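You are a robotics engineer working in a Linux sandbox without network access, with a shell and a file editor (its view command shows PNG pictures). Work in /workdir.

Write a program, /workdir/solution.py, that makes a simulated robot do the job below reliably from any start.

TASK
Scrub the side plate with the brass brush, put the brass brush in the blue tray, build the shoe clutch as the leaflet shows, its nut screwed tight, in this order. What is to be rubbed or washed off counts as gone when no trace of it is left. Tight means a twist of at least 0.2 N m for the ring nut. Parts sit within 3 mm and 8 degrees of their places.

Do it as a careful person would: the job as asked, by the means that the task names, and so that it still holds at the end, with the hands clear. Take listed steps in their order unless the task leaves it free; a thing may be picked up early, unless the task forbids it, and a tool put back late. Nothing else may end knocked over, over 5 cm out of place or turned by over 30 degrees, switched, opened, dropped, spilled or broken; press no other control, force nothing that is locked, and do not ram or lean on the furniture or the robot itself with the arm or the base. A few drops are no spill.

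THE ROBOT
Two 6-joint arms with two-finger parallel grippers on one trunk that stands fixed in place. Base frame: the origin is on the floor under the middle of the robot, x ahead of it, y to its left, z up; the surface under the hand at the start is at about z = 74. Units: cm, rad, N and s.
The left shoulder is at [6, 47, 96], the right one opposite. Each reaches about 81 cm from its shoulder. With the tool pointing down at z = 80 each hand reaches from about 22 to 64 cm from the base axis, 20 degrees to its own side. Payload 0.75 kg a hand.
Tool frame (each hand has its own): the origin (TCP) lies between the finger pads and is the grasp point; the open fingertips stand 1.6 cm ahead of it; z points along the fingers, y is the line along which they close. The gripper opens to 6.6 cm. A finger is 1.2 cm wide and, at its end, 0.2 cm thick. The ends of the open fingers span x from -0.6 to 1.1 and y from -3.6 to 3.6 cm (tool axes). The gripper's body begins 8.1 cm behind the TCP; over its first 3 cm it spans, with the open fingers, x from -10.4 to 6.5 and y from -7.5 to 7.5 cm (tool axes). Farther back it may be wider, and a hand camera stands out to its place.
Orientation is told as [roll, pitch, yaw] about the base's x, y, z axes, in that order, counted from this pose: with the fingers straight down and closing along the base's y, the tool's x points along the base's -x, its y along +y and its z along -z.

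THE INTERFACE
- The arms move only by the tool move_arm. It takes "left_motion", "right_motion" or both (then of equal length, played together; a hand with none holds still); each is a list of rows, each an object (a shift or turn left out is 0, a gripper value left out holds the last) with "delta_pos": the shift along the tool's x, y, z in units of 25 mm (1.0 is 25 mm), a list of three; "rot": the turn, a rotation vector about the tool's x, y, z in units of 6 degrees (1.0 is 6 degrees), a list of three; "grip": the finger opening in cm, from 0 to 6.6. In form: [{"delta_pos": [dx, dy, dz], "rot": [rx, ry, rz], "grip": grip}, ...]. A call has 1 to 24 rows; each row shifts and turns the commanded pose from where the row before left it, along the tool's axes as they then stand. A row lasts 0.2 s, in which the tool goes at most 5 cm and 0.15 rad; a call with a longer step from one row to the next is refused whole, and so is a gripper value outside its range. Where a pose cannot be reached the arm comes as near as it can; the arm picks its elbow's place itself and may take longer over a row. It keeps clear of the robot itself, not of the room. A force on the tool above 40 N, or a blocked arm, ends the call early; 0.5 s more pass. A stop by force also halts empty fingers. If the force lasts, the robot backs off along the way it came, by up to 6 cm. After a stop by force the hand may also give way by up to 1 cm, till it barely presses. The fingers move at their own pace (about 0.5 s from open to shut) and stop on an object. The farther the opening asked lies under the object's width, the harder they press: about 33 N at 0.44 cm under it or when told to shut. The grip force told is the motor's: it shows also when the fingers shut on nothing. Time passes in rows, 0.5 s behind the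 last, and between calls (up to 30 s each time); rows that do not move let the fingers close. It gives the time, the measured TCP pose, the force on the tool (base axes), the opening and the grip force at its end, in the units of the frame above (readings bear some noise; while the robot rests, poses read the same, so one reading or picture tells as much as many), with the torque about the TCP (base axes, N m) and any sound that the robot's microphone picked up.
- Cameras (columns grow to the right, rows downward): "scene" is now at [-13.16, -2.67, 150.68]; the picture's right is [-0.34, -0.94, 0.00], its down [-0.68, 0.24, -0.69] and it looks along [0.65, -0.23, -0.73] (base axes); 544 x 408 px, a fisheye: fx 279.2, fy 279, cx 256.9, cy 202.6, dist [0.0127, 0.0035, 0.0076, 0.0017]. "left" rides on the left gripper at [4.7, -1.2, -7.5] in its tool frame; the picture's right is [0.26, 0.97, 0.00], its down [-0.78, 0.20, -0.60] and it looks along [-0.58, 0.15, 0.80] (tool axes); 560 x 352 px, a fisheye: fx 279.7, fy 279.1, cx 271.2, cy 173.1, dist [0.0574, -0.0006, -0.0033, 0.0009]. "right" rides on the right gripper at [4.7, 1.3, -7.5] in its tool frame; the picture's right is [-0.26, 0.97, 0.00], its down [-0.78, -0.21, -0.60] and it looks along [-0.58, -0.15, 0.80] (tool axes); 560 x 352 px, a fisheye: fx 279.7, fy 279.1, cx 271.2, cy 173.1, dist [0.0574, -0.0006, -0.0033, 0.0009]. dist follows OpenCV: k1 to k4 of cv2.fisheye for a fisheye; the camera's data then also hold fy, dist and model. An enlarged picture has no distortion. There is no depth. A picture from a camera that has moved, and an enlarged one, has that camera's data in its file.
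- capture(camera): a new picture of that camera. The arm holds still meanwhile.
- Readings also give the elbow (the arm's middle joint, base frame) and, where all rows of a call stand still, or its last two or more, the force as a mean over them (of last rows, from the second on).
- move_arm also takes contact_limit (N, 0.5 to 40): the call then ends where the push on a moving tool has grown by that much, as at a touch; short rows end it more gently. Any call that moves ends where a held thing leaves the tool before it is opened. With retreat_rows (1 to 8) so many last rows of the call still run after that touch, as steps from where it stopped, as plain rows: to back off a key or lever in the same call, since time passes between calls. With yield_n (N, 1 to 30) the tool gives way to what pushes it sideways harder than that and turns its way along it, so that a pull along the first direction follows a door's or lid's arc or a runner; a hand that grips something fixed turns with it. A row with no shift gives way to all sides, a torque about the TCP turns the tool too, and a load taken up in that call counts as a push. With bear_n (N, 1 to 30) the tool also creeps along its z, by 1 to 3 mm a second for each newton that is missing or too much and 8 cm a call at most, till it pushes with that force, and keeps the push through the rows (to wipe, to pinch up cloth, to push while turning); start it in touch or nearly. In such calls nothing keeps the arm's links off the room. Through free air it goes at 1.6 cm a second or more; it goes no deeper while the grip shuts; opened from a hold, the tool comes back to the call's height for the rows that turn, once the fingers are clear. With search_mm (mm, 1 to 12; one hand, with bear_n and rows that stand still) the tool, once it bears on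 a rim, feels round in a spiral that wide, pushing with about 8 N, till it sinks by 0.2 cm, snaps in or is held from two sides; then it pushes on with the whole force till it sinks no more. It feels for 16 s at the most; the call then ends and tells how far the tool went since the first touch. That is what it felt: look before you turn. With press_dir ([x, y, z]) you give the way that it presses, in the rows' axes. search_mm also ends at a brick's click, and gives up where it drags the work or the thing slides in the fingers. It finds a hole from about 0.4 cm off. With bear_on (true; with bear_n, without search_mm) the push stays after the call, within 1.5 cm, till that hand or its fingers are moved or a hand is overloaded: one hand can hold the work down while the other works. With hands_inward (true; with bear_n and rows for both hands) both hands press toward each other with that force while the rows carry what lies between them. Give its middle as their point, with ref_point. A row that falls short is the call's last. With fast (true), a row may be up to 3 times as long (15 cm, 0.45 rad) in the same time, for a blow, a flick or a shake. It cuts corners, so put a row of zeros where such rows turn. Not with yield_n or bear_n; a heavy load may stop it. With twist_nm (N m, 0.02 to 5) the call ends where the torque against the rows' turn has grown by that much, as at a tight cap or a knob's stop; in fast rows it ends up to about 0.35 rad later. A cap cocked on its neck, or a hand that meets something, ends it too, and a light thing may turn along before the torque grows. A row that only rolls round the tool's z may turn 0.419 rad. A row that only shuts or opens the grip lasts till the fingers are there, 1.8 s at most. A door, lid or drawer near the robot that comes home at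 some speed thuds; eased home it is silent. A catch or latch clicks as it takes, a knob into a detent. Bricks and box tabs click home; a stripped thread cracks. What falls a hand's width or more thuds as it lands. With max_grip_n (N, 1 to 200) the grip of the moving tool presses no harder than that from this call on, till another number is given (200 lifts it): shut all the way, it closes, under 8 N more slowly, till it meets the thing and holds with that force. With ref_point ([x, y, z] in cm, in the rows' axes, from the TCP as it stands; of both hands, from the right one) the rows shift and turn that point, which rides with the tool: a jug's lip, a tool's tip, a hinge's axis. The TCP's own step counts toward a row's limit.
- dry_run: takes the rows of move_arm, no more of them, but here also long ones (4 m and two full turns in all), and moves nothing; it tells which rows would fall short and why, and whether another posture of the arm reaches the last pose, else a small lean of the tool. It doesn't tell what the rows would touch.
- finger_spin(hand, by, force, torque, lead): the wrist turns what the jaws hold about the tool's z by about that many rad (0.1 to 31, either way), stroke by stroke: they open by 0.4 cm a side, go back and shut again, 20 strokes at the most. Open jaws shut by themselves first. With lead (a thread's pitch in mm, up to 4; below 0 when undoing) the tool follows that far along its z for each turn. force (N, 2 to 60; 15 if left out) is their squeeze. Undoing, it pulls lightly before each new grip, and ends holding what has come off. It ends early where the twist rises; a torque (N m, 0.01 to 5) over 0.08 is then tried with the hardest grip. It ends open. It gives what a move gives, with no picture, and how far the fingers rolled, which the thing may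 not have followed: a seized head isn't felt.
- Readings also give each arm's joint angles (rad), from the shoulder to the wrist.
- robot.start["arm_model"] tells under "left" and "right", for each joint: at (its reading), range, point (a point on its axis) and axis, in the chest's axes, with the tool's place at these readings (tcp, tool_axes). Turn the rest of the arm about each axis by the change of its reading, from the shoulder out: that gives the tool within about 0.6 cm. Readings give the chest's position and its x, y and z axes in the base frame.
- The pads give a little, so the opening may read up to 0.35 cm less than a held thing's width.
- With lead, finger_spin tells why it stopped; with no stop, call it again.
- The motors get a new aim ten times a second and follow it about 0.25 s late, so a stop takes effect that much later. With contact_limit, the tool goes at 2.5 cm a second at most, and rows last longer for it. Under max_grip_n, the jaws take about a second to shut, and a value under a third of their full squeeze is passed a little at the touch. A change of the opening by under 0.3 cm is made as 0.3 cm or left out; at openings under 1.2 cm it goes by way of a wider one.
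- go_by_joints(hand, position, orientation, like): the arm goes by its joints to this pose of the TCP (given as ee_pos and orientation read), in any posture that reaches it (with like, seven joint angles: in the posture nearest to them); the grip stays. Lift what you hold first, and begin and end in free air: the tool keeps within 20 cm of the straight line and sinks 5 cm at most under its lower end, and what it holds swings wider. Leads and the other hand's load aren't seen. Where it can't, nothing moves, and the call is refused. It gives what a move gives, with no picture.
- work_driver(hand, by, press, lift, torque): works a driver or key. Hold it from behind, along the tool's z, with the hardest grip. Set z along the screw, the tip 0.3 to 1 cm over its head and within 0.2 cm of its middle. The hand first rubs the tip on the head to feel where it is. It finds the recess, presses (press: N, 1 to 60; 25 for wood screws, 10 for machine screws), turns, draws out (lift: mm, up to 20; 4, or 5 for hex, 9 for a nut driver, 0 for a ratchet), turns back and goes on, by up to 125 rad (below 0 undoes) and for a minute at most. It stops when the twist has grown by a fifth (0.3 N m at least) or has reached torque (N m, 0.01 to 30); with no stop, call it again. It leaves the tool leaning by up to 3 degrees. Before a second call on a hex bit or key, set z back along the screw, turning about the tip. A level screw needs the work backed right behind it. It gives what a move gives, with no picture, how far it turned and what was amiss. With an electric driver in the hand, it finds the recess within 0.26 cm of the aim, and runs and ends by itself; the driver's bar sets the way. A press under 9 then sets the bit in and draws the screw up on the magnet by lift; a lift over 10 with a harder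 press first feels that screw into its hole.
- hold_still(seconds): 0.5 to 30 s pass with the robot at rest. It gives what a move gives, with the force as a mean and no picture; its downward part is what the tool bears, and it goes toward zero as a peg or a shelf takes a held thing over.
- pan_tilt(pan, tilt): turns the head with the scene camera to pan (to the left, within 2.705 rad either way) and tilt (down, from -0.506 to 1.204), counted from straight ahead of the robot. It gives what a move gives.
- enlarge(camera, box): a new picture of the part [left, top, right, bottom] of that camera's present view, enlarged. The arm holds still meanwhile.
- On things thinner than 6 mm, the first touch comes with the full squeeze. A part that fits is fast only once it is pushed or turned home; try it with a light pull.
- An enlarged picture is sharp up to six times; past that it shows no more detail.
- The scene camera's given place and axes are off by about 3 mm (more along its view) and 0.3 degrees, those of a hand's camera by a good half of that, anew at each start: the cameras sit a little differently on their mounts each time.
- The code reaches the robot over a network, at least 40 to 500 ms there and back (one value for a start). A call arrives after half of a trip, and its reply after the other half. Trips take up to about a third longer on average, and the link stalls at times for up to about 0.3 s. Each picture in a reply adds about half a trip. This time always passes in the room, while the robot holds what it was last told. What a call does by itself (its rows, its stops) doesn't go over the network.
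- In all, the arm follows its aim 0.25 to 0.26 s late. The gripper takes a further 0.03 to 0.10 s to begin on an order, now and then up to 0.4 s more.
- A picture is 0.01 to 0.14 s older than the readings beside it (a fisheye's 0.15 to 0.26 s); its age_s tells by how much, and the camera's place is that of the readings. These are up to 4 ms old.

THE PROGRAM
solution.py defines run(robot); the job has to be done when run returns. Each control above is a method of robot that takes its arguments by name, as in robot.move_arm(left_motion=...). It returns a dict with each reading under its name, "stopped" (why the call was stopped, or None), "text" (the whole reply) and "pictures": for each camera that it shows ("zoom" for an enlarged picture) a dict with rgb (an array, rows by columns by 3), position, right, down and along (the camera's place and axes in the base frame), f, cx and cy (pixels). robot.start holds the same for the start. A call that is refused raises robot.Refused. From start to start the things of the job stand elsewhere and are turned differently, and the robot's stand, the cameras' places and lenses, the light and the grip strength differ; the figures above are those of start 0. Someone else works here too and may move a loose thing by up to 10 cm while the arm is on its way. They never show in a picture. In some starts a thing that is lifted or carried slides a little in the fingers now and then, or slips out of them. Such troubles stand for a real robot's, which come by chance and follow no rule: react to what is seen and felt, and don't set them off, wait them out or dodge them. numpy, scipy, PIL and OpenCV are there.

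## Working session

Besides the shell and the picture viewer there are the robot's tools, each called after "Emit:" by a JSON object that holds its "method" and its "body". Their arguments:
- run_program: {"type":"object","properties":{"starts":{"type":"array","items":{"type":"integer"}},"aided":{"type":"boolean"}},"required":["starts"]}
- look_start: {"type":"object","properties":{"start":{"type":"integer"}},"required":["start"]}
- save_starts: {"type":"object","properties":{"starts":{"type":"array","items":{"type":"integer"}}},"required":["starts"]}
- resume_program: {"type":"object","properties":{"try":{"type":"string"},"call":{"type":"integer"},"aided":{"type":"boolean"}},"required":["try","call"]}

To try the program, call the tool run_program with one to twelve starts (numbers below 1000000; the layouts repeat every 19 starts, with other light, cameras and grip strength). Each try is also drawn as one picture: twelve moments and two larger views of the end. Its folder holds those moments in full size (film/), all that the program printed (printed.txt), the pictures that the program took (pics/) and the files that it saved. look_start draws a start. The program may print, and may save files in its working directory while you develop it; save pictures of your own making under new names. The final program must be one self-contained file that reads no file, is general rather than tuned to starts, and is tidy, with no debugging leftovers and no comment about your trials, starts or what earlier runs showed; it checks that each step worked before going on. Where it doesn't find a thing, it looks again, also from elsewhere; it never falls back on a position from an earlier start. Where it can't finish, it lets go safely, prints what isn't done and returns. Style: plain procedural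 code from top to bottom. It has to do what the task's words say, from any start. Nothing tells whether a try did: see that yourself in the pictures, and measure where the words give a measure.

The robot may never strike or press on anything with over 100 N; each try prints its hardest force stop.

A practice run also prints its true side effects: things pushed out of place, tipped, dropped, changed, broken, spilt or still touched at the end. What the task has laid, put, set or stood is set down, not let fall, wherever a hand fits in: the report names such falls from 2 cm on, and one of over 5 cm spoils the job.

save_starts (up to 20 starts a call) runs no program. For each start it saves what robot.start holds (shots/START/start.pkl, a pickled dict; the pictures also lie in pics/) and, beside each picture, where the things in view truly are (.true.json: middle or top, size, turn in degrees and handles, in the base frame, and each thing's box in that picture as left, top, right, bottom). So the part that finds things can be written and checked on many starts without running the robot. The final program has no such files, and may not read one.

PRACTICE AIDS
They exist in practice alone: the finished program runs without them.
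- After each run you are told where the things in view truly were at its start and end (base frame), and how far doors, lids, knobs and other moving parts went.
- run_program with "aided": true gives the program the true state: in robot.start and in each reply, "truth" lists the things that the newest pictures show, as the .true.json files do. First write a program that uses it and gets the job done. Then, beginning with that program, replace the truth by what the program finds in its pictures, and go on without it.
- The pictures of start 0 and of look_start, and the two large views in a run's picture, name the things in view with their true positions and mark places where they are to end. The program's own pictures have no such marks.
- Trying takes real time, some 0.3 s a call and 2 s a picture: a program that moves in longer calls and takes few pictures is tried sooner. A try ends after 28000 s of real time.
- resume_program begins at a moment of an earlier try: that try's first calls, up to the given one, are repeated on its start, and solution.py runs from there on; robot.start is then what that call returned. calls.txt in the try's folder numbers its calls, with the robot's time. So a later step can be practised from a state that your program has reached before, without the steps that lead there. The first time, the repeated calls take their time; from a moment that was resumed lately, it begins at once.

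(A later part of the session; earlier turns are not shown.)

```bash
cd /workdir; cat src/e_survey.py; cat log_tail.py; cat build.py; cat t_state.py
```

```text
# ---------------------------------------------------------------- surveying the bench
# A view is a camera that stands still: a function that enlarges a place, and the pictures taken so far.

SHOES = ("shoe 1", "shoe 2", "shoe 3")
LOOSE = {"brush": BRUSH, **dict.fromkeys(SHOES, SHOE), "plate": PLATE, "drum": DRUM, "nut": NUT}
UPRIGHT, OVERTURNED = np.eye(3), rot_x(np.pi)
WAYS_TO_LIE = {
    "shoe": [UPRIGHT, OVERTURNED, rot_x(np.pi / 2) @ rot_z(rad(52)), rot_x(-np.pi / 2) @ rot_z(rad(52))],
    "nut": [UPRIGHT, rot_x(np.pi / 2)],
    "drum": [UPRIGHT, OVERTURNED],
    "plate": [UPRIGHT],
    "brush": [UPRIGHT, rot_x(np.pi / 2), rot_x(-np.pi / 2), OVERTURNED],
}
PLATE_SEAT, DRUM_SEAT, THREAD_TOP = DISC_TOP + SHOE_HEIGHT, 3.4, 9.2
NUT_SEAT = DRUM_SEAT + DRUM_HEIGHT
head = {}
last_seen = {}


def pose_of(name):
    return world[name][1]


def middle_of(name):
    return apply(pose_of(name), world[name][0]["middle"])


def missing(names):
    return [name for name in names if name not in world and name not in built]


def things_near(point, radius, but=()):
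    return [(thing, pose) for name, (thing, pose) in world.items()
            if name not in but and norm(apply(pose, thing["middle"]) - point) < radius + thing["radius"]]


def gap_to(things, points):
    gaps = [clearance(thing, apply(inverse(pose), points)) for thing, pose in things]
    return np.min(gaps, 0) if gaps else np.full(points.shape[:-1], np.inf)


def posed_at(thing, point, axes):
    return frame(point - axes @ thing["middle"], axes)


def on_holder(z, degrees=0.0):
    return pose_of("holder") @ frame(z * UP, rot_z(rad(degrees)))


def seats_for(name):
    """Where a part may go now; nowhere before its turn."""
    if name in SHOES:
        taken = [yaw_of(seat) for _, seat in built.values()]
        return [on_holder(DISC_TOP, a) for a in (0, 120, 240) if all(abs(wrap(rad(a) - b)) > 1 for b in taken)]
    turn_and_height = {"plate": (3, PLATE_SEAT), "drum": (4, DRUM_SEAT), "nut": (5, THREAD_TOP)}.get(name)
    return [on_holder(turn_and_height[1])] if turn_and_height and turn_and_height[0] == len(built) else []


def assembly_shape():
    """The holder with the parts that are built onto it, as one shape."""
    edges, rings, rods = [HOLDER["edges"]], HOLDER["rings"][:2], list(HOLDER["rods"])
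    for part, seat in built.values():
        angle, z = np.degrees(yaw_of(seat)), seat[2, 3]
        edges.append(np.c_[apply(seat, part["edges"][:, :3]), part["edges"][:, 3:] @ seat[:3, :3].T])
        (rods if part["rods"] else rings).extend(tuple(np.add(ring, (0, 0, 0, 0, angle, angle, z, z))) for ring in part["rings"])
    return shape("holder", edges, HOLDER["middle"], HOLDER["radius"], rings, HOLDER["boxes"], rods)


def count_as_built(name, seat):
    world.pop(name, None)
    built[name] = (LOOSE[name], inverse(pose_of("holder")) @ seat)
    world["holder"] = (assembly_shape(), pose_of("holder"))


def count_as_loose(name):
    part, seat = built.pop(name)
    world.update({"holder": (assembly_shape(), pose_of("holder")), name: (part, pose_of("holder") @ seat)})


def brought_to_rest(thing, pose, direction, supports):
    """Slide a pose along a direction to where it touches the supports, if possible on all sides of its middle."""
    slides, skin = np.arange(-5, 5, 0.05), apply(pose, thing["skin"])
    gaps, gaps_below = (gap_to(supports, skin + slides[:, None, None] * direction - down * UP) for down in (0, 0.1))
    spread = (skin - apply(pose, thing["middle"])) @ np.array([polar(1, a) for a in range(0, 360, 30)]).T
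    borne = (gaps < 0.35) & (gaps_below < gaps - 0.05)
    topples = np.where(borne[..., None], spread, -9).max(1).min(1) < -0.5
    return shifted(pose, slides[np.argmin(np.abs(gaps.min(1)) + 0.45 * topples + 0.03 * np.abs(slides))] * direction)


def colour_masks(picture):
    red, blue = tints(picture)
    wood = (np.abs(red - 0.18) < 0.12) & (np.abs(blue + 0.28) < 0.11)
    bright = picture["rgb"][..., 0] > 100
    if wood.sum() > 1000:
        red, blue = red - np.median(red[wood]) + 0.18, blue - np.median(blue[wood]) - 0.28
        bright = picture["rgb"][..., 0] > 0.8 * np.median(picture["rgb"][wood, 0])
    grey = (red > -0.07) & (red < 0.12) & (np.abs(blue - 0.07) < 0.115)
    return dict(wood=wood, green=(red < -0.08) & (blue < 0), red=(red > 0.5) & (blue > -0.25), grey=grey,
                blue=(red < -0.35) & (blue > 0.45), orange=(red > 0.45) & (blue < -0.25) & bright,
                plate=grey | ((red > -0.07) & (red < 0.25) & (np.abs(blue + 0.02) < 0.15)))


def bench_mask(picture, back=19.5):
    """The pixels that show the board and the table around it, so far back, without the basket."""
    pixels = np.dstack(np.meshgrid(*map(np.arange, picture["rgb"].shape[1::-1])))
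    x, y, _ = np.moveaxis(apply(inverse(pose_of("board")), on_plane(picture, pixels, BOARD_Z + 1)), -1, 0)
    return (x > -25) & (x < back) & (y > -48) & (y < 44) & ((y < 27.5) | (x < 0)) & ~picture.get("mask", np.False_)


def patches(picture, mask, z, least):
    """The patches of a mask that cover at least so many cm2 at height z, largest first: (area, points, core)."""
    mask = cv2.morphologyEx(mask.astype(np.uint8), cv2.MORPH_OPEN, np.ones((3, 3)))
    (count, labels), depth, found = cv2.connectedComponents(mask), cv2.distanceTransform(mask, cv2.DIST_L2, 5), []
    for label in range(1, count):
        pixels = np.argwhere(labels == label)[:, ::-1]
        corners = on_plane(picture, pixels.mean(0) + [[0, 0], [1, 0], [0, 1]], z)
        area = len(pixels) * norm(np.cross(corners[1] - corners[0], corners[2] - corners[0]))
        if area >= least:
            points = on_plane(picture, pixels, z)
            found.append((area, points, points[depth[labels == label].argmax()]))
    return sorted(found, key=lambda patch: -patch[0])


def main_patch(picture, mask, z, least):
    """The points of the largest patch and of those near it, or None."""
    found = [points for _, points, _ in patches(picture, mask, z, least)]
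    return np.vstack([points for points in found if norm(points.mean(0) - found[0].mean(0)) < 14]) if found else None


def outline_of(points):
    """The middle of the least rectangle around points, and the direction of its long side."""
    (x, y), (length, width), degrees = cv2.minAreaRect(points[:, :2].astype(np.float32))
    return np.array([x, y, points[0, 2]]), rad(degrees + 90 * (width > length))


def is_plausible(picture, thing, pose):
    """Whether a fit lies on the bench, is no shoe that is known, and holds more in its outline than bare bench."""
    masks, middle = colour_masks(picture), apply(pose, thing["middle"])
    bare, outline = masks["wood"] | masks["green"], painted(picture, [apply(pose, thing["skin"])], 2)
    return bare[outline].mean() < 0.7 and gap_to(things_near(middle, 0) if thing is SHOE else [world["surroundings"]], middle) > 0.2


def head_view(robot):
    return (lambda point, radius: zoom(robot, "scene", head["lens"], point, radius)), []


def close_up(view, point, radius):
    """An enlarged picture of a place; an earlier one of this view serves if it shows it."""
    enlarge, pictures = view
    for picture in pictures:
        pixel, margin = project(picture, point), radius * picture["f"] / norm(point - picture["position"])
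        if (pixel > margin).all() and (pixel < np.array(picture["rgb"].shape[1::-1]) - margin).all():
            return picture
    pictures.append(enlarge(point, radius))
    return pictures[-1]


def fit_standing(picture, thing, point, yaws, z, others=()):
    guesses = [frame([point[0], point[1], z], rot_z(yaw)) for yaw in yaws]
    pose, quality = fit(picture, thing, guesses, 2.5, others, (1, 1, 1, 0.01, 0.01, 0.15))
    middle = on_plane(picture, project(picture, apply(pose, thing["middle"])), z + thing["middle"][2])
    return posed_at(thing, middle, rot_z(yaw_of(pose))), quality


def lying_poses(thing, point):
    """Groups of poses in which a loose thing may lie at a point, the likeliest first."""
    tips = [turn(polar(rad(24 if thing is not PLATE else 11), azimuth)) for azimuth in range(0, 360, 60)]
    ways = WAYS_TO_LIE[thing["name"]]
    for some_ways, some_tips in itertools.product((ways[:1], ways[1:]), ([UPRIGHT], tips)):
        yield [posed_at(thing, point, tip @ rot_z(rad(yaw)) @ way) for way in some_ways for tip in some_tips
               for yaw in range(0, 120 if thing is PLATE else 360, 360 if thing["period"] == 0 and abs(way[2, 2]) > 0.5 else 15)]


def brush_poses(picture, points):
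    """Poses that put the ends of the brush on the ends of its patch."""
    centre, yaw = outline_of(points)
    reach = (points - centre) @ polar(1, np.degrees(yaw))
    ends = project(picture, [points[reach < reach.min() + 0.6].mean(0), points[reach > reach.max() - 0.6].mean(0)])
    lines = []
    for rise, (tail, tip) in itertools.product(np.arange(-3.2, 3.3, 0.8), (ends, ends[::-1])):
        tail, tip = on_plane(picture, tail, centre[2] - rise), on_plane(picture, tip, centre[2] + rise)
        axes = rot_z(np.arctan2(*(tip - tail)[1::-1])) @ rot_y(-np.arcsin(unit(tip - tail)[2]))
        lines.append((abs(norm(tip - tail) - 16.6) + 0.1 * abs(rise), frame((tail + tip) / 2, axes)))
    return [[pose @ frame(axes=rot_x(rad(roll))) @ frame(-1.7 * UP) for roll in np.arange(0, 360, 22.5)
             for _, pose in sorted(lines, key=lambda found: found[0])[:10]]]


def fit_lying(picture, thing, groups, reach, keep):
    """Fit a loose thing from groups of guesses till one fits well, and let it rest on what is under it."""
    best, near = (None, 0.0), []
    for guesses in groups:
        if guesses and best[1] < 0.72:
            near = things_near(apply(guesses[0], thing["middle"]), thing["radius"] + 3, but=["surroundings", "board"])
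            best = max(best, fit(picture, thing, guesses, reach, near, (1.0, 0.3), keep), key=lambda found: found[1])
    if best[0] is None:
        return best
    sight = unit(apply(best[0], thing["middle"]) - picture["position"])
    supports = [(dict(support, rings=[ring for ring in support["rings"] if ring[3] > 1]), pose) for support, pose in near]
    pose = brought_to_rest(thing, best[0], sight, supports + [world["board"]])
    return refine(picture, thing, pose, near, (4, 3, 2, 2), (0.15, 0.3))


def find_fixtures(view, overview):
    """Find the board, the holder and the tray."""
    masks = colour_masks(overview)
    if "board" not in world:
        grid = np.dstack(np.meshgrid(np.arange(10, 90, 0.5), np.arange(-50, 60, 0.5), [BOARD_Z], indexing="ij"))
        wood = sample(masks["wood"] - np.float32(2) * masks["green"], project(overview, grid))
        cover = cv2.boxFilter(wood, -1, (104, 64), borderType=cv2.BORDER_CONSTANT)
        pose, quality = fit_standing(overview, BOARD, grid[cover > cover.max() - 0.003].mean(0), [0], BOARD_Z)
        if quality < 0.4:
            raise Failed("the board is not clear to see")
        world.update(board=(BOARD, pose), surroundings=(SURROUNDINGS, pose))
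    for name, thing, colour in (("holder", assembly_shape(), "red"), ("tray", TRAY, "blue")):
        points = main_patch(overview, masks[colour] & bench_mask(overview), BOARD_Z + 1.3, 12)
        if points is None:
            raise Failed(f"the {name} is not in sight")
        point, yaw = outline_of(points)
        yaws = [yaw] if thing is TRAY else yaw + np.pi / 2 * np.arange(4)
        if name in world:
            yaws = [min(yaws, key=lambda a: abs(wrap(a - yaw_of(pose_of(name)))))]
        picture = close_up(view, point + 2 * UP, 11)
        pose, quality = fit_standing(picture, thing, point, yaws, BOARD_Z)
        if name in world:
            again = fit_standing(picture, thing, pose_of(name)[:3, 3], [yaw_of(pose_of(name))], BOARD_Z)
            pose, quality = max(again, (pose, quality), key=lambda found: found[1])
        if name == "holder" and name in world and quality < 0.45:
            cover = [(DRUM, frame([point[0], point[1], BOARD_Z + z])) for z in (3, 5.5, 8)]
            pose, quality = max(fit_standing(picture, thing, point, yaws, BOARD_Z, cover), (pose, quality), key=lambda found: found[1])
        if quality < 0.3:
            raise Failed(f"the {name} is not clear to see")
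        world[name] = (thing, pose)


def spun(thing, pose):
    """A pose, with the turns that a fit would not find by itself: the plate's yaw and the brush's roll."""
    if thing is BRUSH:
        level = rot_z(yaw_of(pose)) @ rot_y(-np.arcsin(pose[2, 0]))
        return [posed_at(thing, apply(pose, thing["middle"]), level @ way) for way in WAYS_TO_LIE["brush"]]
    return [pose @ frame(axes=rot_z(rad(yaw))) for yaw in (range(-60, 60, 15) if thing is PLATE else [0])]


def fit_above(picture, thing, seat, rises):
    """Fit a part that is straight above a seat by one of the rises. Gives that rise and its turn, or None."""
    guesses = [raised_by(pose, rise) for rise in rises[::6] for pose in spun(thing, seat)]
    pose, quality = fit(picture, thing, guesses, 0.3, [world["holder"]], (0.3, 0.05), 5)
    track = project(picture, apply(seat, thing["middle"]) + rises[:, None] * UP)
    off = norm(track - project(picture, apply(pose, thing["middle"])), axis=1) * norm(seat[:3, 3] - picture["position"]) / picture["f"]
    return (rises[off.argmin()], pose[:3, :3]) if quality > 0.5 and off.min() < (0.6 if thing is DRUM else 0.25) else None


def find_on_holder(view, name):
    """Look for a part in its seat, where it counts as built, or stuck on its way there."""
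    thing, picture = LOOSE[name], close_up(view, middle_of("holder") + 2 * UP, 10)
    lowest, highest, play = (-1.2, 1.3, 0.45) if thing is NUT else (0, 6.8 if thing is DRUM else 5.2, 0.25)
    for seat in seats_for(name):
        found = fit_above(picture, thing, seat, np.arange(lowest, highest, 0.05))
        if found:
            rise, axes = found
            change = turn_vector(seat[:3, :3].T @ axes) * [1, 1, thing["period"] != 0]
            if abs(rise) < play and norm(change) < rad(8):
                return count_as_built(name, seat)
            world[name] = (thing, posed_at(thing, apply(seat, thing["middle"]) + rise * UP, axes))
            return


def find_again(view, name):
    """Look for a thing where it was last known to be."""
    thing, pose = LOOSE[name], last_seen[name]
    if norm((pose - pose_of("holder"))[:2, 3]) < 6:
        find_on_holder(view, name)
    if missing([name]):
        pose, quality = fit_lying(close_up(view, apply(pose, thing["middle"]), thing["radius"] + 2), thing, [spun(thing, pose)], 1.0, 4)
        if quality > 0.62:
            world[name] = (thing, pose)


def find_at(view, names, seeds):
    """Look for things of one shape at these points."""
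    thing, fits = LOOSE[names[0]], []
    for seed in seeds:
        if sum(quality > 0.72 for _, quality in fits) < len(names):
            picture = close_up(view, seed, thing["radius"] + 2)
            pose, quality = fit_lying(picture, thing, lying_poses(thing, seed), 2.0, 5)
            if quality > 0.55 and is_plausible(picture, thing, pose):
                same = [k for k, (found, _) in enumerate(fits) if norm(apply(pose - found, thing["middle"])) < 1.5]
                fits.append(max([(pose, quality)] + [fits.pop(k) for k in same[::-1]], key=lambda found: found[1]))
    for name, (pose, _) in zip(names, sorted(fits, key=lambda found: -found[1])):
        world[name] = (thing, pose)


def find_by_patches(view, overview, mask, names, area):
    """Look for things of one shape, each covering about that area, in the patches of a mask."""
    known = things_near(O, np.inf, but=["board", "surroundings", "tray"])
    mask = mask & ~painted(overview, [apply(pose, thing["skin"]) for thing, pose in known], 2)
    found, seeds = patches(overview, mask, BOARD_Z + LOOSE[names[0]]["middle"][2] - 0.2, 0.3 * area), []
    for size, points, core in sorted(found, key=lambda patch: abs(np.log(patch[0] / area)))[:6]:
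        count, criteria = int(np.clip(round(size / area), 1, 5)), (cv2.TERM_CRITERIA_MAX_ITER, 10, 0)
        centres = cv2.kmeans(points.astype(np.float32), count, None, criteria, 2, cv2.KMEANS_PP_CENTERS)[2].astype(float)
        seeds += list(centres) + [core] * bool(norm(centres - core, axis=1).min() > 1.5)
    find_at(view, names, seeds)


def find_loose(view, overview):
    """Look for all the things that are missing."""
    for name in missing(last_seen):
        find_again(view, name)
    if missing(["plate"]):
        stand = apply(pose_of("board"), PLATE_STAND)
        pose, quality = fit_standing(close_up(view, stand, 7), PLATE, stand, rad(np.arange(0, 120, 15)), stand[2])
        if quality > 0.45 and norm(pose[:3, 3] - stand) < 0.8:
            world["plate"] = (PLATE, pose)
    masks = colour_masks(overview)
    points = main_patch(overview, masks["orange"] & bench_mask(overview), BOARD_Z + 1.6, 2)
    if missing(["brush"]) and points is not None:
        pose, quality = fit_lying(close_up(view, outline_of(points)[0], 11), BRUSH, brush_poses(overview, points), 0.6, 24)
        if quality > 0.4:
            world["brush"] = (BRUSH, pose)
    kinds = ((["drum"], "grey", 105), (["plate"], "plate", 60), (SHOES, "grey", 16), (["nut"], "grey", 7))
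    for back, (names, colour, area) in itertools.product((16, 20), kinds):
        if missing(names):
            find_by_patches(view, overview, masks[colour] & bench_mask(overview, back), missing(names), area)


def survey(robot):
    """See from the head where everything is that is not held or built in. The arms must be parked."""
    for name in LOOSE:
        if name in world and not hand_with(name):
            last_seen[name] = world.pop(name)[1]
    view = head_view(robot)
    overview = view[0](np.array([44.0, 0.0, BOARD_Z]), 42)
    find_fixtures(view, overview)
    find_loose(view, overview)


# ---- development only
import pickle, time as _time, os as _os
_LOG = open("log.txt", "w"); _N = [0, 0.0]; _T = []
np.set_printoptions(precision=2, suppress=True, linewidth=200)
def say(*a):
    print(f"[{_N[0]} {_N[1]:.0f}]", *a, file=_LOG, flush=True)
class Spy:
    def __init__(s, r): s.r = r; s.start = r.start; s.Refused = r.Refused; s.last = r.start
    def __getattr__(s, n):
        def call(**k):
            rep = getattr(s.r, n)(**k); _N[0] += 1; _N[1] = rep.get("t", _N[1])
            if "left_ee_pos" in rep: s.last = rep
            if n in ("enlarge", "capture"): _T[:] = rep.get("truth") or []
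            odd = [l for l in rep["text"].split("\n") if not l.startswith(("left_", "right_", "t:", "chest", "head pan", "truth", "stops so far", "stopped in row")) and "joints allow" not in l and n not in ("enlarge", "capture")]
            if rep.get("stopped") or odd: say("  !", n, rep.get("stopped"), " | ".join(odd)[:400])
            return rep
        return call
def _state(): return dict(arms={h: {k: v for k, v in a.items() if k != "lens"} for h, a in arms.items()}, world={n: (t["name"], p) for n, (t, p) in world.items()}, built={n: (t["name"], p) for n, (t, p) in built.items()})
_zoom = zoom
def zoom(robot, camera, lens, point, radius):
    p = _zoom(robot, camera, lens, point, radius); p["n"] = _N[0]
    q = {k: v for k, v in p.items() if k != "rgb"}; q["jpg"] = cv2.imencode(".jpg", p["rgb"], [1, 97])[1]
    with open("looks.pkl", "ab") as f: pickle.dump(dict(n=_N[0], camera=camera, pic=q, state=_state(), truth=list(_T)), f)
    return p
_fit = fit
def fit(picture, thing, guesses, reach, *a, **k):
    pose, q = _fit(picture, thing, guesses, reach, *a, **k)
    g = min(guesses, key=lambda g: norm(g - pose))
    if "mask" in picture: say("    fit", thing["name"], f"q{q:.2f}", "d", apply(pose, thing["middle"]) - apply(g, thing["middle"]), "r", np.degrees(turn_vector(pose @ inverse(g))).round(1), len(guesses))
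    with open("looks.pkl", "ab") as f: pickle.dump(dict(fit=picture.get("n"), name=thing["name"], pose=inverse(camera_pose(picture)) @ pose, q=q), f)
    return pose, q
_follow = follow
def follow(robot, hand, path, opening=None, **o):
    a = arms[hand]; w0 = a["way"].copy(); s = tool_pose(hand); ok = _follow(robot, hand, path, opening, **o); T = tool_pose(hand)
    dq = (joints_for(hand, a["read"]) - joints_for(hand, as_read(hand, path[-1]))) * 1000
    say("  move", hand[0], len(path), "to", path[-1][:3, 3], "by", path[-1][:3, 3] - s[:3, 3], "err", T[:3, 3] - path[-1][:3, 3], "dq", " ".join(f"{d:.0f}{'*' if x != y else ''}" for d, x, y in zip(dq, w0, a["way"])), "F", np.round(robot.last[hand + "_contact_force"]), f"w{a['width']:.2f} e{joints_for(hand, a['read'])[2]:.2f} s{strain(hand, T):.0f} tz{robot.last[hand + '_torque'][2]:.2f} g{robot.last[hand + '_grip_force']:.1f}", "" if ok else "STOP")
    return ok
def _traced(name, show=None):
    f = globals()[name]
    def g(*a, **k):
        say(name, *[x for x in a if isinstance(x, (str, float, int))]); t = _time.process_time()
        try: r = f(*a, **k)
        except Failed as e: say(name, "FAILED", e); raise
        if show: say("   ->", name, show(a, r), f"cpu{_time.process_time() - t:.1f}")
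        return r
    globals()[name] = g
def _pit(T): return f"p{np.degrees(np.arccos(-T[2, 2])):.0f}{'f' if T[2, 0] > .1 else ''}"
_traced("plan_move", lambda a, r: "none" if not r[1] else f"{r[1]} merit {r[0]:.2f} {_pit(pose_of(a[0]) @ r[2]['pose'])}>{_pit(r[3] @ r[2]['pose'])} to {r[3][:3, 3]} yaw {np.degrees(yaw_of(r[3])):.0f} goal {r[4]}")
_traced("survey", lambda a, r: {n: (middle_of(n).round(1).tolist(), round(np.degrees(lean_of(pose_of(n))))) for n in world if n not in ("surroundings",)})
_traced("take", lambda a, r: f"w {arms[a[1]]['width']} of {a[3]['width']} in hand d {apply(arms[a[1]]['in_hand'] @ a[3]['pose'], TIP) - TIP} r {np.degrees(turn_vector(arms[a[1]]['in_hand'] @ a[3]['pose'])).round(1)}")
_traced("best_stroke", lambda a, r: f"{r[0]} {_pit(r[1])} {np.degrees(r[2])}")
_traced("fit_above", lambda a, r: r and round(r[0], 2))
_traced("turn_nut_down", lambda a, r: r)
_traced("drag_nearer")
_traced("plan_hand_over", lambda a, r: f"merit {r[0]:.2f} " + (f"{r[1][0]} at {r[1][2][:3, 3]} goal {r[2] is not None}" if r[1] else ""))
_traced("rusty_sectors", lambda a, r: r.astype(int))
_traced("scrub_sector", lambda a, r: r)
for _n in ("put_down", "let_go", "check_seat", "slip_over", "sink", "approach_holder", "hand_over", "set_aside", "free_hand", "look_from_hand", "find_on_holder", "fit_shoe", "fit_plate", "fit_drum", "fit_nut"): _traced(_n)
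_correct = correct_hand
def correct_hand(hand, T):
    _correct(hand, T); a = arms[hand]; say("    hand", hand[0], "off", a["offset"], "twist", np.degrees(turn_vector(a["twist"])).round(1), "band", (a["band"] * 1000).round())
_misfit = misfit
def misfit(name, goal):
    r = _misfit(name, goal); holes = HOLES[world[name][0]["name"]]
    say("    misfit", f"z{goal[2, 3] - BOARD_Z:.2f}", *(apply(pose_of(name), holes) - apply(goal, holes)), "r", np.degrees(turn_vector(pose_of(name) @ inverse(goal))).round(1))
    return r
def truth(*names): return [(t["name"][:12], t.get("centre"), t.get("yaw"), t.get("tilt")) for t in _T if any(n in t["name"] for n in names) and "centre" in t and "board" not in t["name"]]
_look_at = look_at
def look_at(robot, hand, fixture, reach=0.4):
    r = _look_at(robot, hand, fixture, reach)
    if "drum" in built and "nut" in world and fixture == "holder": say("    NUT", f"z{pose_of('nut')[2, 3] - BOARD_Z:.2f}", truth("nut", "drive"))
    return r
def _step(f):
    def g(robot):
        say("=====", f.__name__)
        try: f(robot); say("OK", f.__name__)
        except Exception as e: say("FAILED STEP", f.__name__, repr(e)); raise
    return g
STEPS = tuple((t, _step(f), d) for t, f, d in STEPS)
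_run = run
def after(robot): pass
def before(robot): pass
def run(robot):
    robot = Spy(robot); before(robot); _run(robot); say("END", steps_left()); after(robot)
import glob,sys
src=''.join(open(f).read() for f in sorted(glob.glob('/workdir/src/[a-y]_*.py')))
for f in sys.argv[1:]: src+='\n'+open(f).read()
open('/workdir/solution.py','w').write(src.rstrip()+'\n')
print(len(src.split('\n')),'lines')
from dev import *
import dev
def restore(run,n):
    L=looks(run); n=max(k for k in L if k<=n); st=L[n]['state']
    world.clear(); built.clear(); arms.clear(); arms.update(st['arms'])
    built.update({k:(SH[t],p) for k,(t,p) in st['built'].items()})
    world.update({k:(SH[t],p) for k,(t,p) in st['world'].items()}); world['holder']=(assembly_shape(),pose_of('holder'))
    for a in arms.values(): a['tried']=[]
    return L
def explain(name,goals,grasps,rise,top=3):
    F=goal_options(name,goals,grasps,rise,HANDS); G=grasps.get('pose_at_goal',grasps['pose'])
    for h in HANDS:
        e,g=F[h]; print(h,'offset',arms[h]['offset'],'twist',np.degrees(turn_vector(arms[h]['twist'])).round(1))
        here=grasp_ease(h,name,pose_of(name),grasps)
        for k in np.argsort(grasps['cost']-e)[:top]:
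            T=goals[g[k]]@G[k]; f,b=hand_gaps(T[None],grasps['width'][k]+.15,things_near(O,np.inf,but=[name]))
            print(f"  k{k} goal{g[k]} ease {e[k]:.2f} here {here[k]:.2f} cost {grasps['cost'][k]:.2f} reach {reach_ease(h,name,T,rise):.2f} p{np.degrees(np.arccos(-T[2,2])):.0f} fing {f[0]:.2f} body {b[0]:.1f}",*[joints_for(h,as_read(h,x))[[1,2,4]] for x in (T,raised_by(T,rise),backed_off(T,4.5))])
```

```bash
cd /workdir; cat dev.py; cat ed.py; cat t_plan.py; cat t_trunk.py; cat t_drum.py; cat t_first.py; cat t_tray.py
```

```text
import glob,pickle,sys,time
for f in sorted(glob.glob('/workdir/src/[a-y]_*.py')): exec(compile(open(f).read(),f,'exec'))
def overlay(pic,items,k=1.5,others=()):
    im=cv2.resize(np.ascontiguousarray(pic['rgb']),None,fx=k,fy=k,interpolation=cv2.INTER_CUBIC)
    for j,(thing,pose) in enumerate(items):
        E=visible_edges(pic,thing,pose,[x for i,x in enumerate(items) if i!=j]+list(others))
        for u in project(pic,apply(pose,E[:,:3])): cv2.circle(im,(int((u[0]+.5)*k*8-4),int((u[1]+.5)*k*8-4)),8,[(0,255,0),(255,255,0),(0,255,255),(255,0,255)][j%4],-1,cv2.LINE_AA,3)
    return im
def sheet(ims,out='/workdir/v/a.png',cols=3,size=560):
    ims=[cv2.resize(im,(size,int(size*im.shape[0]/im.shape[1])),interpolation=cv2.INTER_AREA) for im in ims]
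    h=max(i.shape[0] for i in ims); W=np.zeros((h*((len(ims)+cols-1)//cols),size*cols,3),np.uint8)
    for j,im in enumerate(ims): W[j//cols*h:j//cols*h+im.shape[0],j%cols*size:j%cols*size+size]=im
    cv2.imwrite(out,W[...,::-1])
def label(im,text):
    im=np.ascontiguousarray(im).copy(); cv2.putText(im,text,(5,24),0,im.shape[1]/900,(255,255,0),2); return im
def rpose(r,h): return frame(r[h+'_ee_pos'],Rotation.from_euler('xyz',r[h+'_orientation']).as_matrix()@TOOL_DOWN)
np.set_printoptions(precision=2,suppress=True,linewidth=160)
def looks(run):
    L={}; f=open(f'/workdir/runs/{run}/looks.pkl','rb')
    while True:
        try: r=pickle.load(f)
        except EOFError: break
        if 'pic' in r:
            r['pic']['rgb']=cv2.imdecode(r['pic']['jpg'],1); r['fits']=[]; r['pic'].update({'mask':r['pic']['mask']>0} if 'mask' in r['pic'] else {}); L[r['n']]=r
        elif r['fit'] in L: L[r['fit']]['fits'].append((r['name'],camera_pose(L[r['fit']]['pic'])@r['pose'],r['q']))
    return L
SH=dict(holder=HOLDER,shoe=SHOE,plate=PLATE,drum=DRUM,nut=NUT,brush=BRUSH,tray=TRAY,board=BOARD,surroundings=SURROUNDINGS)
def show(run,ns,cols=3,size=560,fits=True):
    L=looks(run); ims=[]
    for n in ns:
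        r=L[n]; best={}
        for nm,p,q in r['fits']:
            if q>=best.get(nm,(0,0))[1]: best[nm]=(p,q)
        ims.append(label(overlay(r['pic'],[(SH[nm],p) for nm,(p,q) in best.items()] if fits else []),f"{n} "+" ".join(f"{nm} {q:.2f}" for nm,(p,q) in best.items())))
    sheet(ims,cols=cols,size=size)
def sub(f,a,b,n=1):
    f=f if '/' in f else '/workdir/src/'+f
    s=open(f).read(); assert a in s,(f,a); open(f,'w').write(s.replace(a,b,n))
def cut(f,first,nxt,new):
    f='/workdir/src/'+f; s=open(f).read(); a=s.index(first); b=s.index(nxt,a+1) if nxt else len(s); open(f,'w').write(s[:a]+new+s[b:])
from dev import *
import dev,json,os
def load(i):
    world.clear(); built.clear()
    s=pickle.load(open(f'shots/{i}/start.pkl','rb'))
    class R: start=s
    wake_arms(R)
    T=json.load(open(f'shots/{i}/pics/000_scene.true.json'))['things']
    f=sorted(glob.glob(f'runs/00[67]_start{i}/log.pkl'))[-1]; pics=[e.get('pic',e) for e in pickle.load(open(f,'rb'))]
    def z(robot,camera,lens,point,radius):
        if radius>40: return pics[1]
        return min(pics[1:],key=lambda p:np.abs(project(p,point)-272).max() if p is not pics[1] else 272-radius*p['f']/100*.8)
    head['lens']=pics[0]; dev.zoom=z; survey(None)
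def desc(name,p):
    m,h,g,to,fin=p; T=to@g['pose']; P=pose_of(name)@g['pose']
    pit=lambda T:f"{np.degrees(np.arccos(-T[2,2])):.0f}{'f' if T[2,0]>.1 else ''}"
    return f"{h[0]} {m:.2f} p{pit(P)}>{pit(T)}"+('' if fin else f" via({to[0,3]:.0f},{to[1,3]:.0f})")
def sim(name,goals,grasps,rise,hands=HANDS):
    out=[]
    for k in range(3):
        p=plan_move(name,goals,grasps,rise,hands)
        if p[0]<-.6: out.append('FAIL'); break
        out.append(desc(name,p)); world[name]=(world[name][0],p[3])
        if p[4]: break
    else: out.append('LOOP')
    return name+': '+', '.join(out)
if __name__=='__main__':
  for i in [int(a) for a in sys.argv[1:]]:
    load(i); H=pose_of('holder'); t0=time.time(); out=[]; world.pop('brush')
    for k,n in enumerate(SHOES):
        out.append(sim(n,[H@frame(3.9*UP,rot_z(rad(120*k)))],GRASPS['shoe'],3.0)); world[n]=(SHOE,H@frame(DISC_TOP*UP,rot_z(rad(120*k))))
    out.append(sim('plate',[H@frame(10.8*UP,rot_z(rad(120*k))) for k in range(3)],GRASPS['plate'],0.5)); world.pop('plate')
    out.append(sim('drum',[H@frame(3.4*UP,rot_z(rad(a))) for a in range(0,360,10)],GRASPS['drum'],9.0))
    out.append(sim('nut',[H@posed_at(NUT,8.8*UP,rot_z(rad(a))@w) for a in range(0,360,10) for w in (UPRIGHT,OVERTURNED)],GRASPS['nut'],2.5))
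    print(i,f'{time.time()-t0:.0f}s',' | '.join(out))
from dev import *
import re
for run in "010_start13 010_start16 010_start2 010_start3 010_start7 011_start33 014_start41 014_start52".split():
    L=looks(run); seen=0
    for line in open(f'runs/{run}/log.txt'):
        if "meet the robot" in line:
            n=int(re.match(r'\[(\d+)',line).group(1)); h='left' if 'left hand' in line else 'right'
            if n+1 in L:
                a=L[n+1]['state']['arms'][h]; T=a['read']; P=apply(T,BODY); W=backed_off(T,20)[:3,3]
                print(run,n,h,'tcp',T[:3,3],'wrist',W,'q',joints_for(h,T),' minx by z<:',[(z,round(P[P[:,2]<z][:,0].min(),1)) for z in (86,88,90,92,95) if (P[:,2]<z).any()])
            elif seen<2: seen+=1; print(run,n,h,line[60:200].strip())
from t_plan import *
for i in [int(a) for a in sys.argv[1:]]:
    try: load(i)
    except Exception as e: print(i,'load',repr(e)[:60]); continue
    H=pose_of('holder'); t0=time.time(); world.pop('brush',None)
    for k,n in enumerate(SHOES): count_as_built(n,H@frame(DISC_TOP*UP,rot_z(rad(120*k))))
    count_as_built('plate',on_holder(PLATE_SEAT)); D=pose_of('drum').copy(); out=[]
    for k in range(3):
        p=plan_move('drum',[on_holder(DRUM_SEAT,a) for a in range(0,360,10)],GRASPS['drum'],9.0)
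        if p[0]<-.7: out.append(f'FAIL {p[0]:.2f}'); break
        m,h,g,to,fin=p; out.append(desc('drum',p)+f" s{strain(h,pose_of('drum')@g['pose']):.0f}>{strain(h,to@g['pose']):.0f}"); world['drum']=(DRUM,to)
        if fin: break
    print(i,'holder',H[:2,3].round(0),'drum',D[:2,3].round(0),' , '.join(out),f'{time.time()-t0:.0f}s',flush=True)
from t_state import *
import re,os
cases=[]
for d in sorted(glob.glob('runs/01[0-9]_*')):
    if not os.path.exists(d+'/looks.pkl'): continue
    for n,nm in re.findall(r"\[(\d+) \d+\] FAILED STEP \w+ Failed\('the ([\w ]+) is not where it was seen",open(d+'/log.txt').read()): cases.append((d[5:],int(n),nm))
print(len(cases))
ims=[]
for run,n,nm in cases:
    L=restore(run,n); r=L[max(k for k in L if k<=n)]; h=r['camera']; pic=r['pic']
    if nm not in world or h=='scene': continue
    thing,pose=world[nm]; middle=middle_of(nm)
    others = things_near(middle, thing["radius"], but=[nm, "board", "surroundings"]) + [hand_as_thing(other(h))]
    t=time.time()
    guesses=[shifted(turned_about(pose, middle, chance.normal(0, 0.08, 3)), chance.normal(0, 1.5, 3)) for _ in range(80)]
    p,q=fit(pic,thing,guesses,2.5,others,(1.0,0.1),10)
    print(run,n,nm,'was',[round(x[2],2) for x in r['fits']],f'now {q:.2f}',apply(p,thing['middle'])-middle,np.degrees(turn_vector(p@inverse(pose))).round(1),f'{time.time()-t:.1f}s')
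    ims.append(label(overlay(pic,[(thing,p)]),f"{run[4:]} {n} {q:.2f}"))
sheet(ims[:24],cols=6,size=300)
from dev import *
import dev
ims=[]
for run in sys.argv[1:]:
    L=looks(run)
    for n,r in L.items():
        if r['camera']!='scene' and any(f[0]=='tray' for f in r['fits']):
            st=r['state']; world.clear(); world.update({k:(SH[t],p) for k,(t,p) in st['world'].items()}); arms.clear(); arms.update(st['arms']); h=r['camera']
            pic=r['pic']; pic['mask']=painted(pic,apply(tool_pose(h),finger_points(arms[h]['width'])),4)
            t=time.time(); F=[]; f0=fit
            def fit_(*a,**k):
                x=f0(*a,**k); F.append(round(x[1],2)); return x
            dev.fit=fit_
            try: P=see_thing(pic,h,'tray',2.0)
            except Failed as e: print(run,n,e); P=pose_of('tray')
            dev.fit=f0
            T=pose_of('tray')@inverse(P)@tool_pose(h); rd=arms[h]['read']
            print(run,n,F,'d',apply(inverse(pose_of('tray')),P[:3,3]),'r',np.degrees(turn_vector(inverse(pose_of('tray'))@P)).round(1),'twist',np.degrees(turn_vector(arms[h]['twist'])).round(1),'>',np.degrees(turn_vector(T@inverse(rd))).round(1),'off',T[:3,3]-rd[:3,3],f'{time.time()-t:.1f}s')
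            ims.append(label(overlay(pic,[(TRAY,P)]),f'{run} {n}'))
sheet(ims,cols=4,size=450)
```

```bash
cd /workdir; cat fake.py; ls; ls runs | tail -40
```

```text
"""Offline stand-in: ideal kinematics, blank pictures, fits return their guess."""
import sys,os,pickle,glob,time,numpy as np
from scipy.spatial.transform import Rotation
os.makedirs('/tmp/fake'+sys.argv[1],exist_ok=True); os.chdir('/tmp/fake'+sys.argv[1])
for f in ('looks.pkl',):
    if os.path.exists(f): os.remove(f)
i=int(sys.argv[1]); G={}
exec(compile(open('/workdir/solution.py').read(),'solution.py','exec'),G)
g=type('g',(),{'__getattr__':lambda s,k:G[k]})()
start=pickle.load(open(f'/workdir/shots/{i}/start.pkl','rb'))
pics=[e.get('pic',e) for e in pickle.load(open(sorted(glob.glob(f'/workdir/runs/00[67]_start{i%19}/log.pkl'))[-1],'rb'))]
class R:
    class Refused(Exception): pass
    def __init__(s):
        s.start=start; s.t=0; s.calls=0; s.pics=0
        s.T={h:g.frame(start[h+'_ee_pos'],Rotation.from_euler('xyz',start[h+'_orientation']).as_matrix()@g.TOOL_DOWN) for h in g.HANDS}; s.w={h:6.6 for h in g.HANDS}
    def reply(s,text='',**k):
        s.calls+=1; s.t+=.3; r=dict(t=s.t,stopped=None,text=text,**k)
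        for h,T in s.T.items():
            q=g.joints_for(h,T)+np.array([1.5,10,-1,-1,6,5])*0e-3; T=g.pose_for(h,q)
            r.update({h+'_ee_pos':T[:3,3].tolist(),h+'_orientation':Rotation.from_matrix(T[:3,:3]@g.TOOL_DOWN).as_euler('xyz').tolist(),h+'_grip_width':s.w[h],h+'_contact_force':[0,0,0],h+'_torque':[0,0,0],h+'_grip_force':0})
        return r
    def move_arm(s,**k):
        text=''; n=0
        for h in g.HANDS:
            rows=k.get(h+'_motion',[]); assert len(rows)<=24; n=max(n,len(rows))
            for row in rows:
                d=np.array(row.get('delta_pos',[0,0,0]))*2.5; w=np.array(row.get('rot',[0,0,0]))*np.radians(6); m=3 if k.get('fast') else 1
                assert np.linalg.norm(d)<=5*m and np.linalg.norm(w)<=.15*m,(d,w)
                s.T[h]=s.T[h]@g.frame(d,g.turn(w)); q=g.joints_for(h,s.T[h])
                if (q<g.JOINT_LOW-.2).any() or (q>g.JOINT_HIGH+.1).any() or q[2]<.01: text='out of reach'; print('REACH',h,q.round(2))
                if 'grip' in row:
                    s.w[h]=row['grip']
                    if row['grip']==0:
                        tip=g.apply(s.T[h],g.TIP); n_=min((x for x in g.world if x in g.LOOSE),key=lambda x:g.gap_to([g.world[x]],tip[None])[0])
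                        s.w[h]=dict(shoe=2.35,plate=2.8,drum=3.8,nut=2.6,brush=1.4)[g.world[n_][0]['name']]
        s.t+=.2*n+.5; return s.reply(text)
    def dry_run(s,**k): return s.reply("ok")
    def pan_tilt(s,**k): return s.reply()
    def hold_still(s,seconds): s.t+=seconds; return s.reply()
    def capture(s,camera): s.pics+=1; return s.reply(pictures={camera:pics[0] if camera=='scene' else start['pictures'][camera]})
    def enlarge(s,camera,box): s.pics+=1; return s.reply(pictures={'zoom':dict(pics[1],f=400.,rgb=pics[1]['rgb'].copy())})
real=G['survey']; done=[]
def survey(robot):
    if done: r.pics+=5; return
    done.append(1); z=G['zoom']
    G['zoom']=lambda robot,camera,lens,point,radius: pics[1] if radius>40 else min(pics[1:],key=lambda p:np.abs(g.project(p,point)-272).max() if p is not pics[1] else 272-radius*p['f']/100*.8)
    real(robot); G['zoom']=z
    G['fit']=lambda picture,thing,guesses,*a,**k:(guesses[len(guesses)//2],.8)
    G['refine']=lambda picture,thing,pose,*a,**k:(pose,.8)
G['survey']=survey; G['rusty_sectors']=lambda robot: np.zeros(6,bool)
if len(sys.argv)>2: exec(sys.argv[2],G)
r=R(); t0=time.time(); G['run'](r); print('sim',round(r.t),'calls',r.calls,'pics',r.pics,'cpu',round(time.time()-t0),'real min',round((2.3*(r.t+time.time()-t0)+.3*r.calls+2*r.pics)/60))
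build.py
dev.py
e1.py
e2.py
ed.py
exp1.py
exp2.py
exp3.py
exp4.py
exp5.py
exp6.py
explore1.py
explore2.py
explore3.py
explore4.py
fake.py
g
g_brush.py
g_finger.py
g_holder.py
g_rest.py
geo.py
lib0.py
log_tail.py
mkstate.py
mont.py
pics
runs
shots
show.py
sol_014.py
solution.py
src
src_bak3
src_bak4
src_bak5
src_bak6
src_bak7
src_bak8
start0
state.py
t.py
t2.py
t_b9.py
t_bchain.py
t_drum.py
t_first.py
t_l9.py
t_plan.py
t_resurvey.py
t_s2.py
t_s3.py
t_sect.py
t_see.py
t_state.py
t_survey.py
t_tray.py
t_trunk.py
v
which.py
009_start7
009_start8
010_start1
010_start11
010_start13
010_start14
010_start16
010_start17
010_start2
010_start3
010_start4
010_start6
010_start7
010_start8
011_start19
011_start20
011_start22
011_start23
011_start24
011_start25
011_start26
011_start30
011_start33
011_start34
011_start36
011_start37
012_start30
013_start34
014_start38
014_start39
014_start40
014_start41
014_start43
014_start44
014_start47
014_start49
014_start52
014_start53
014_start55
014_start56
```

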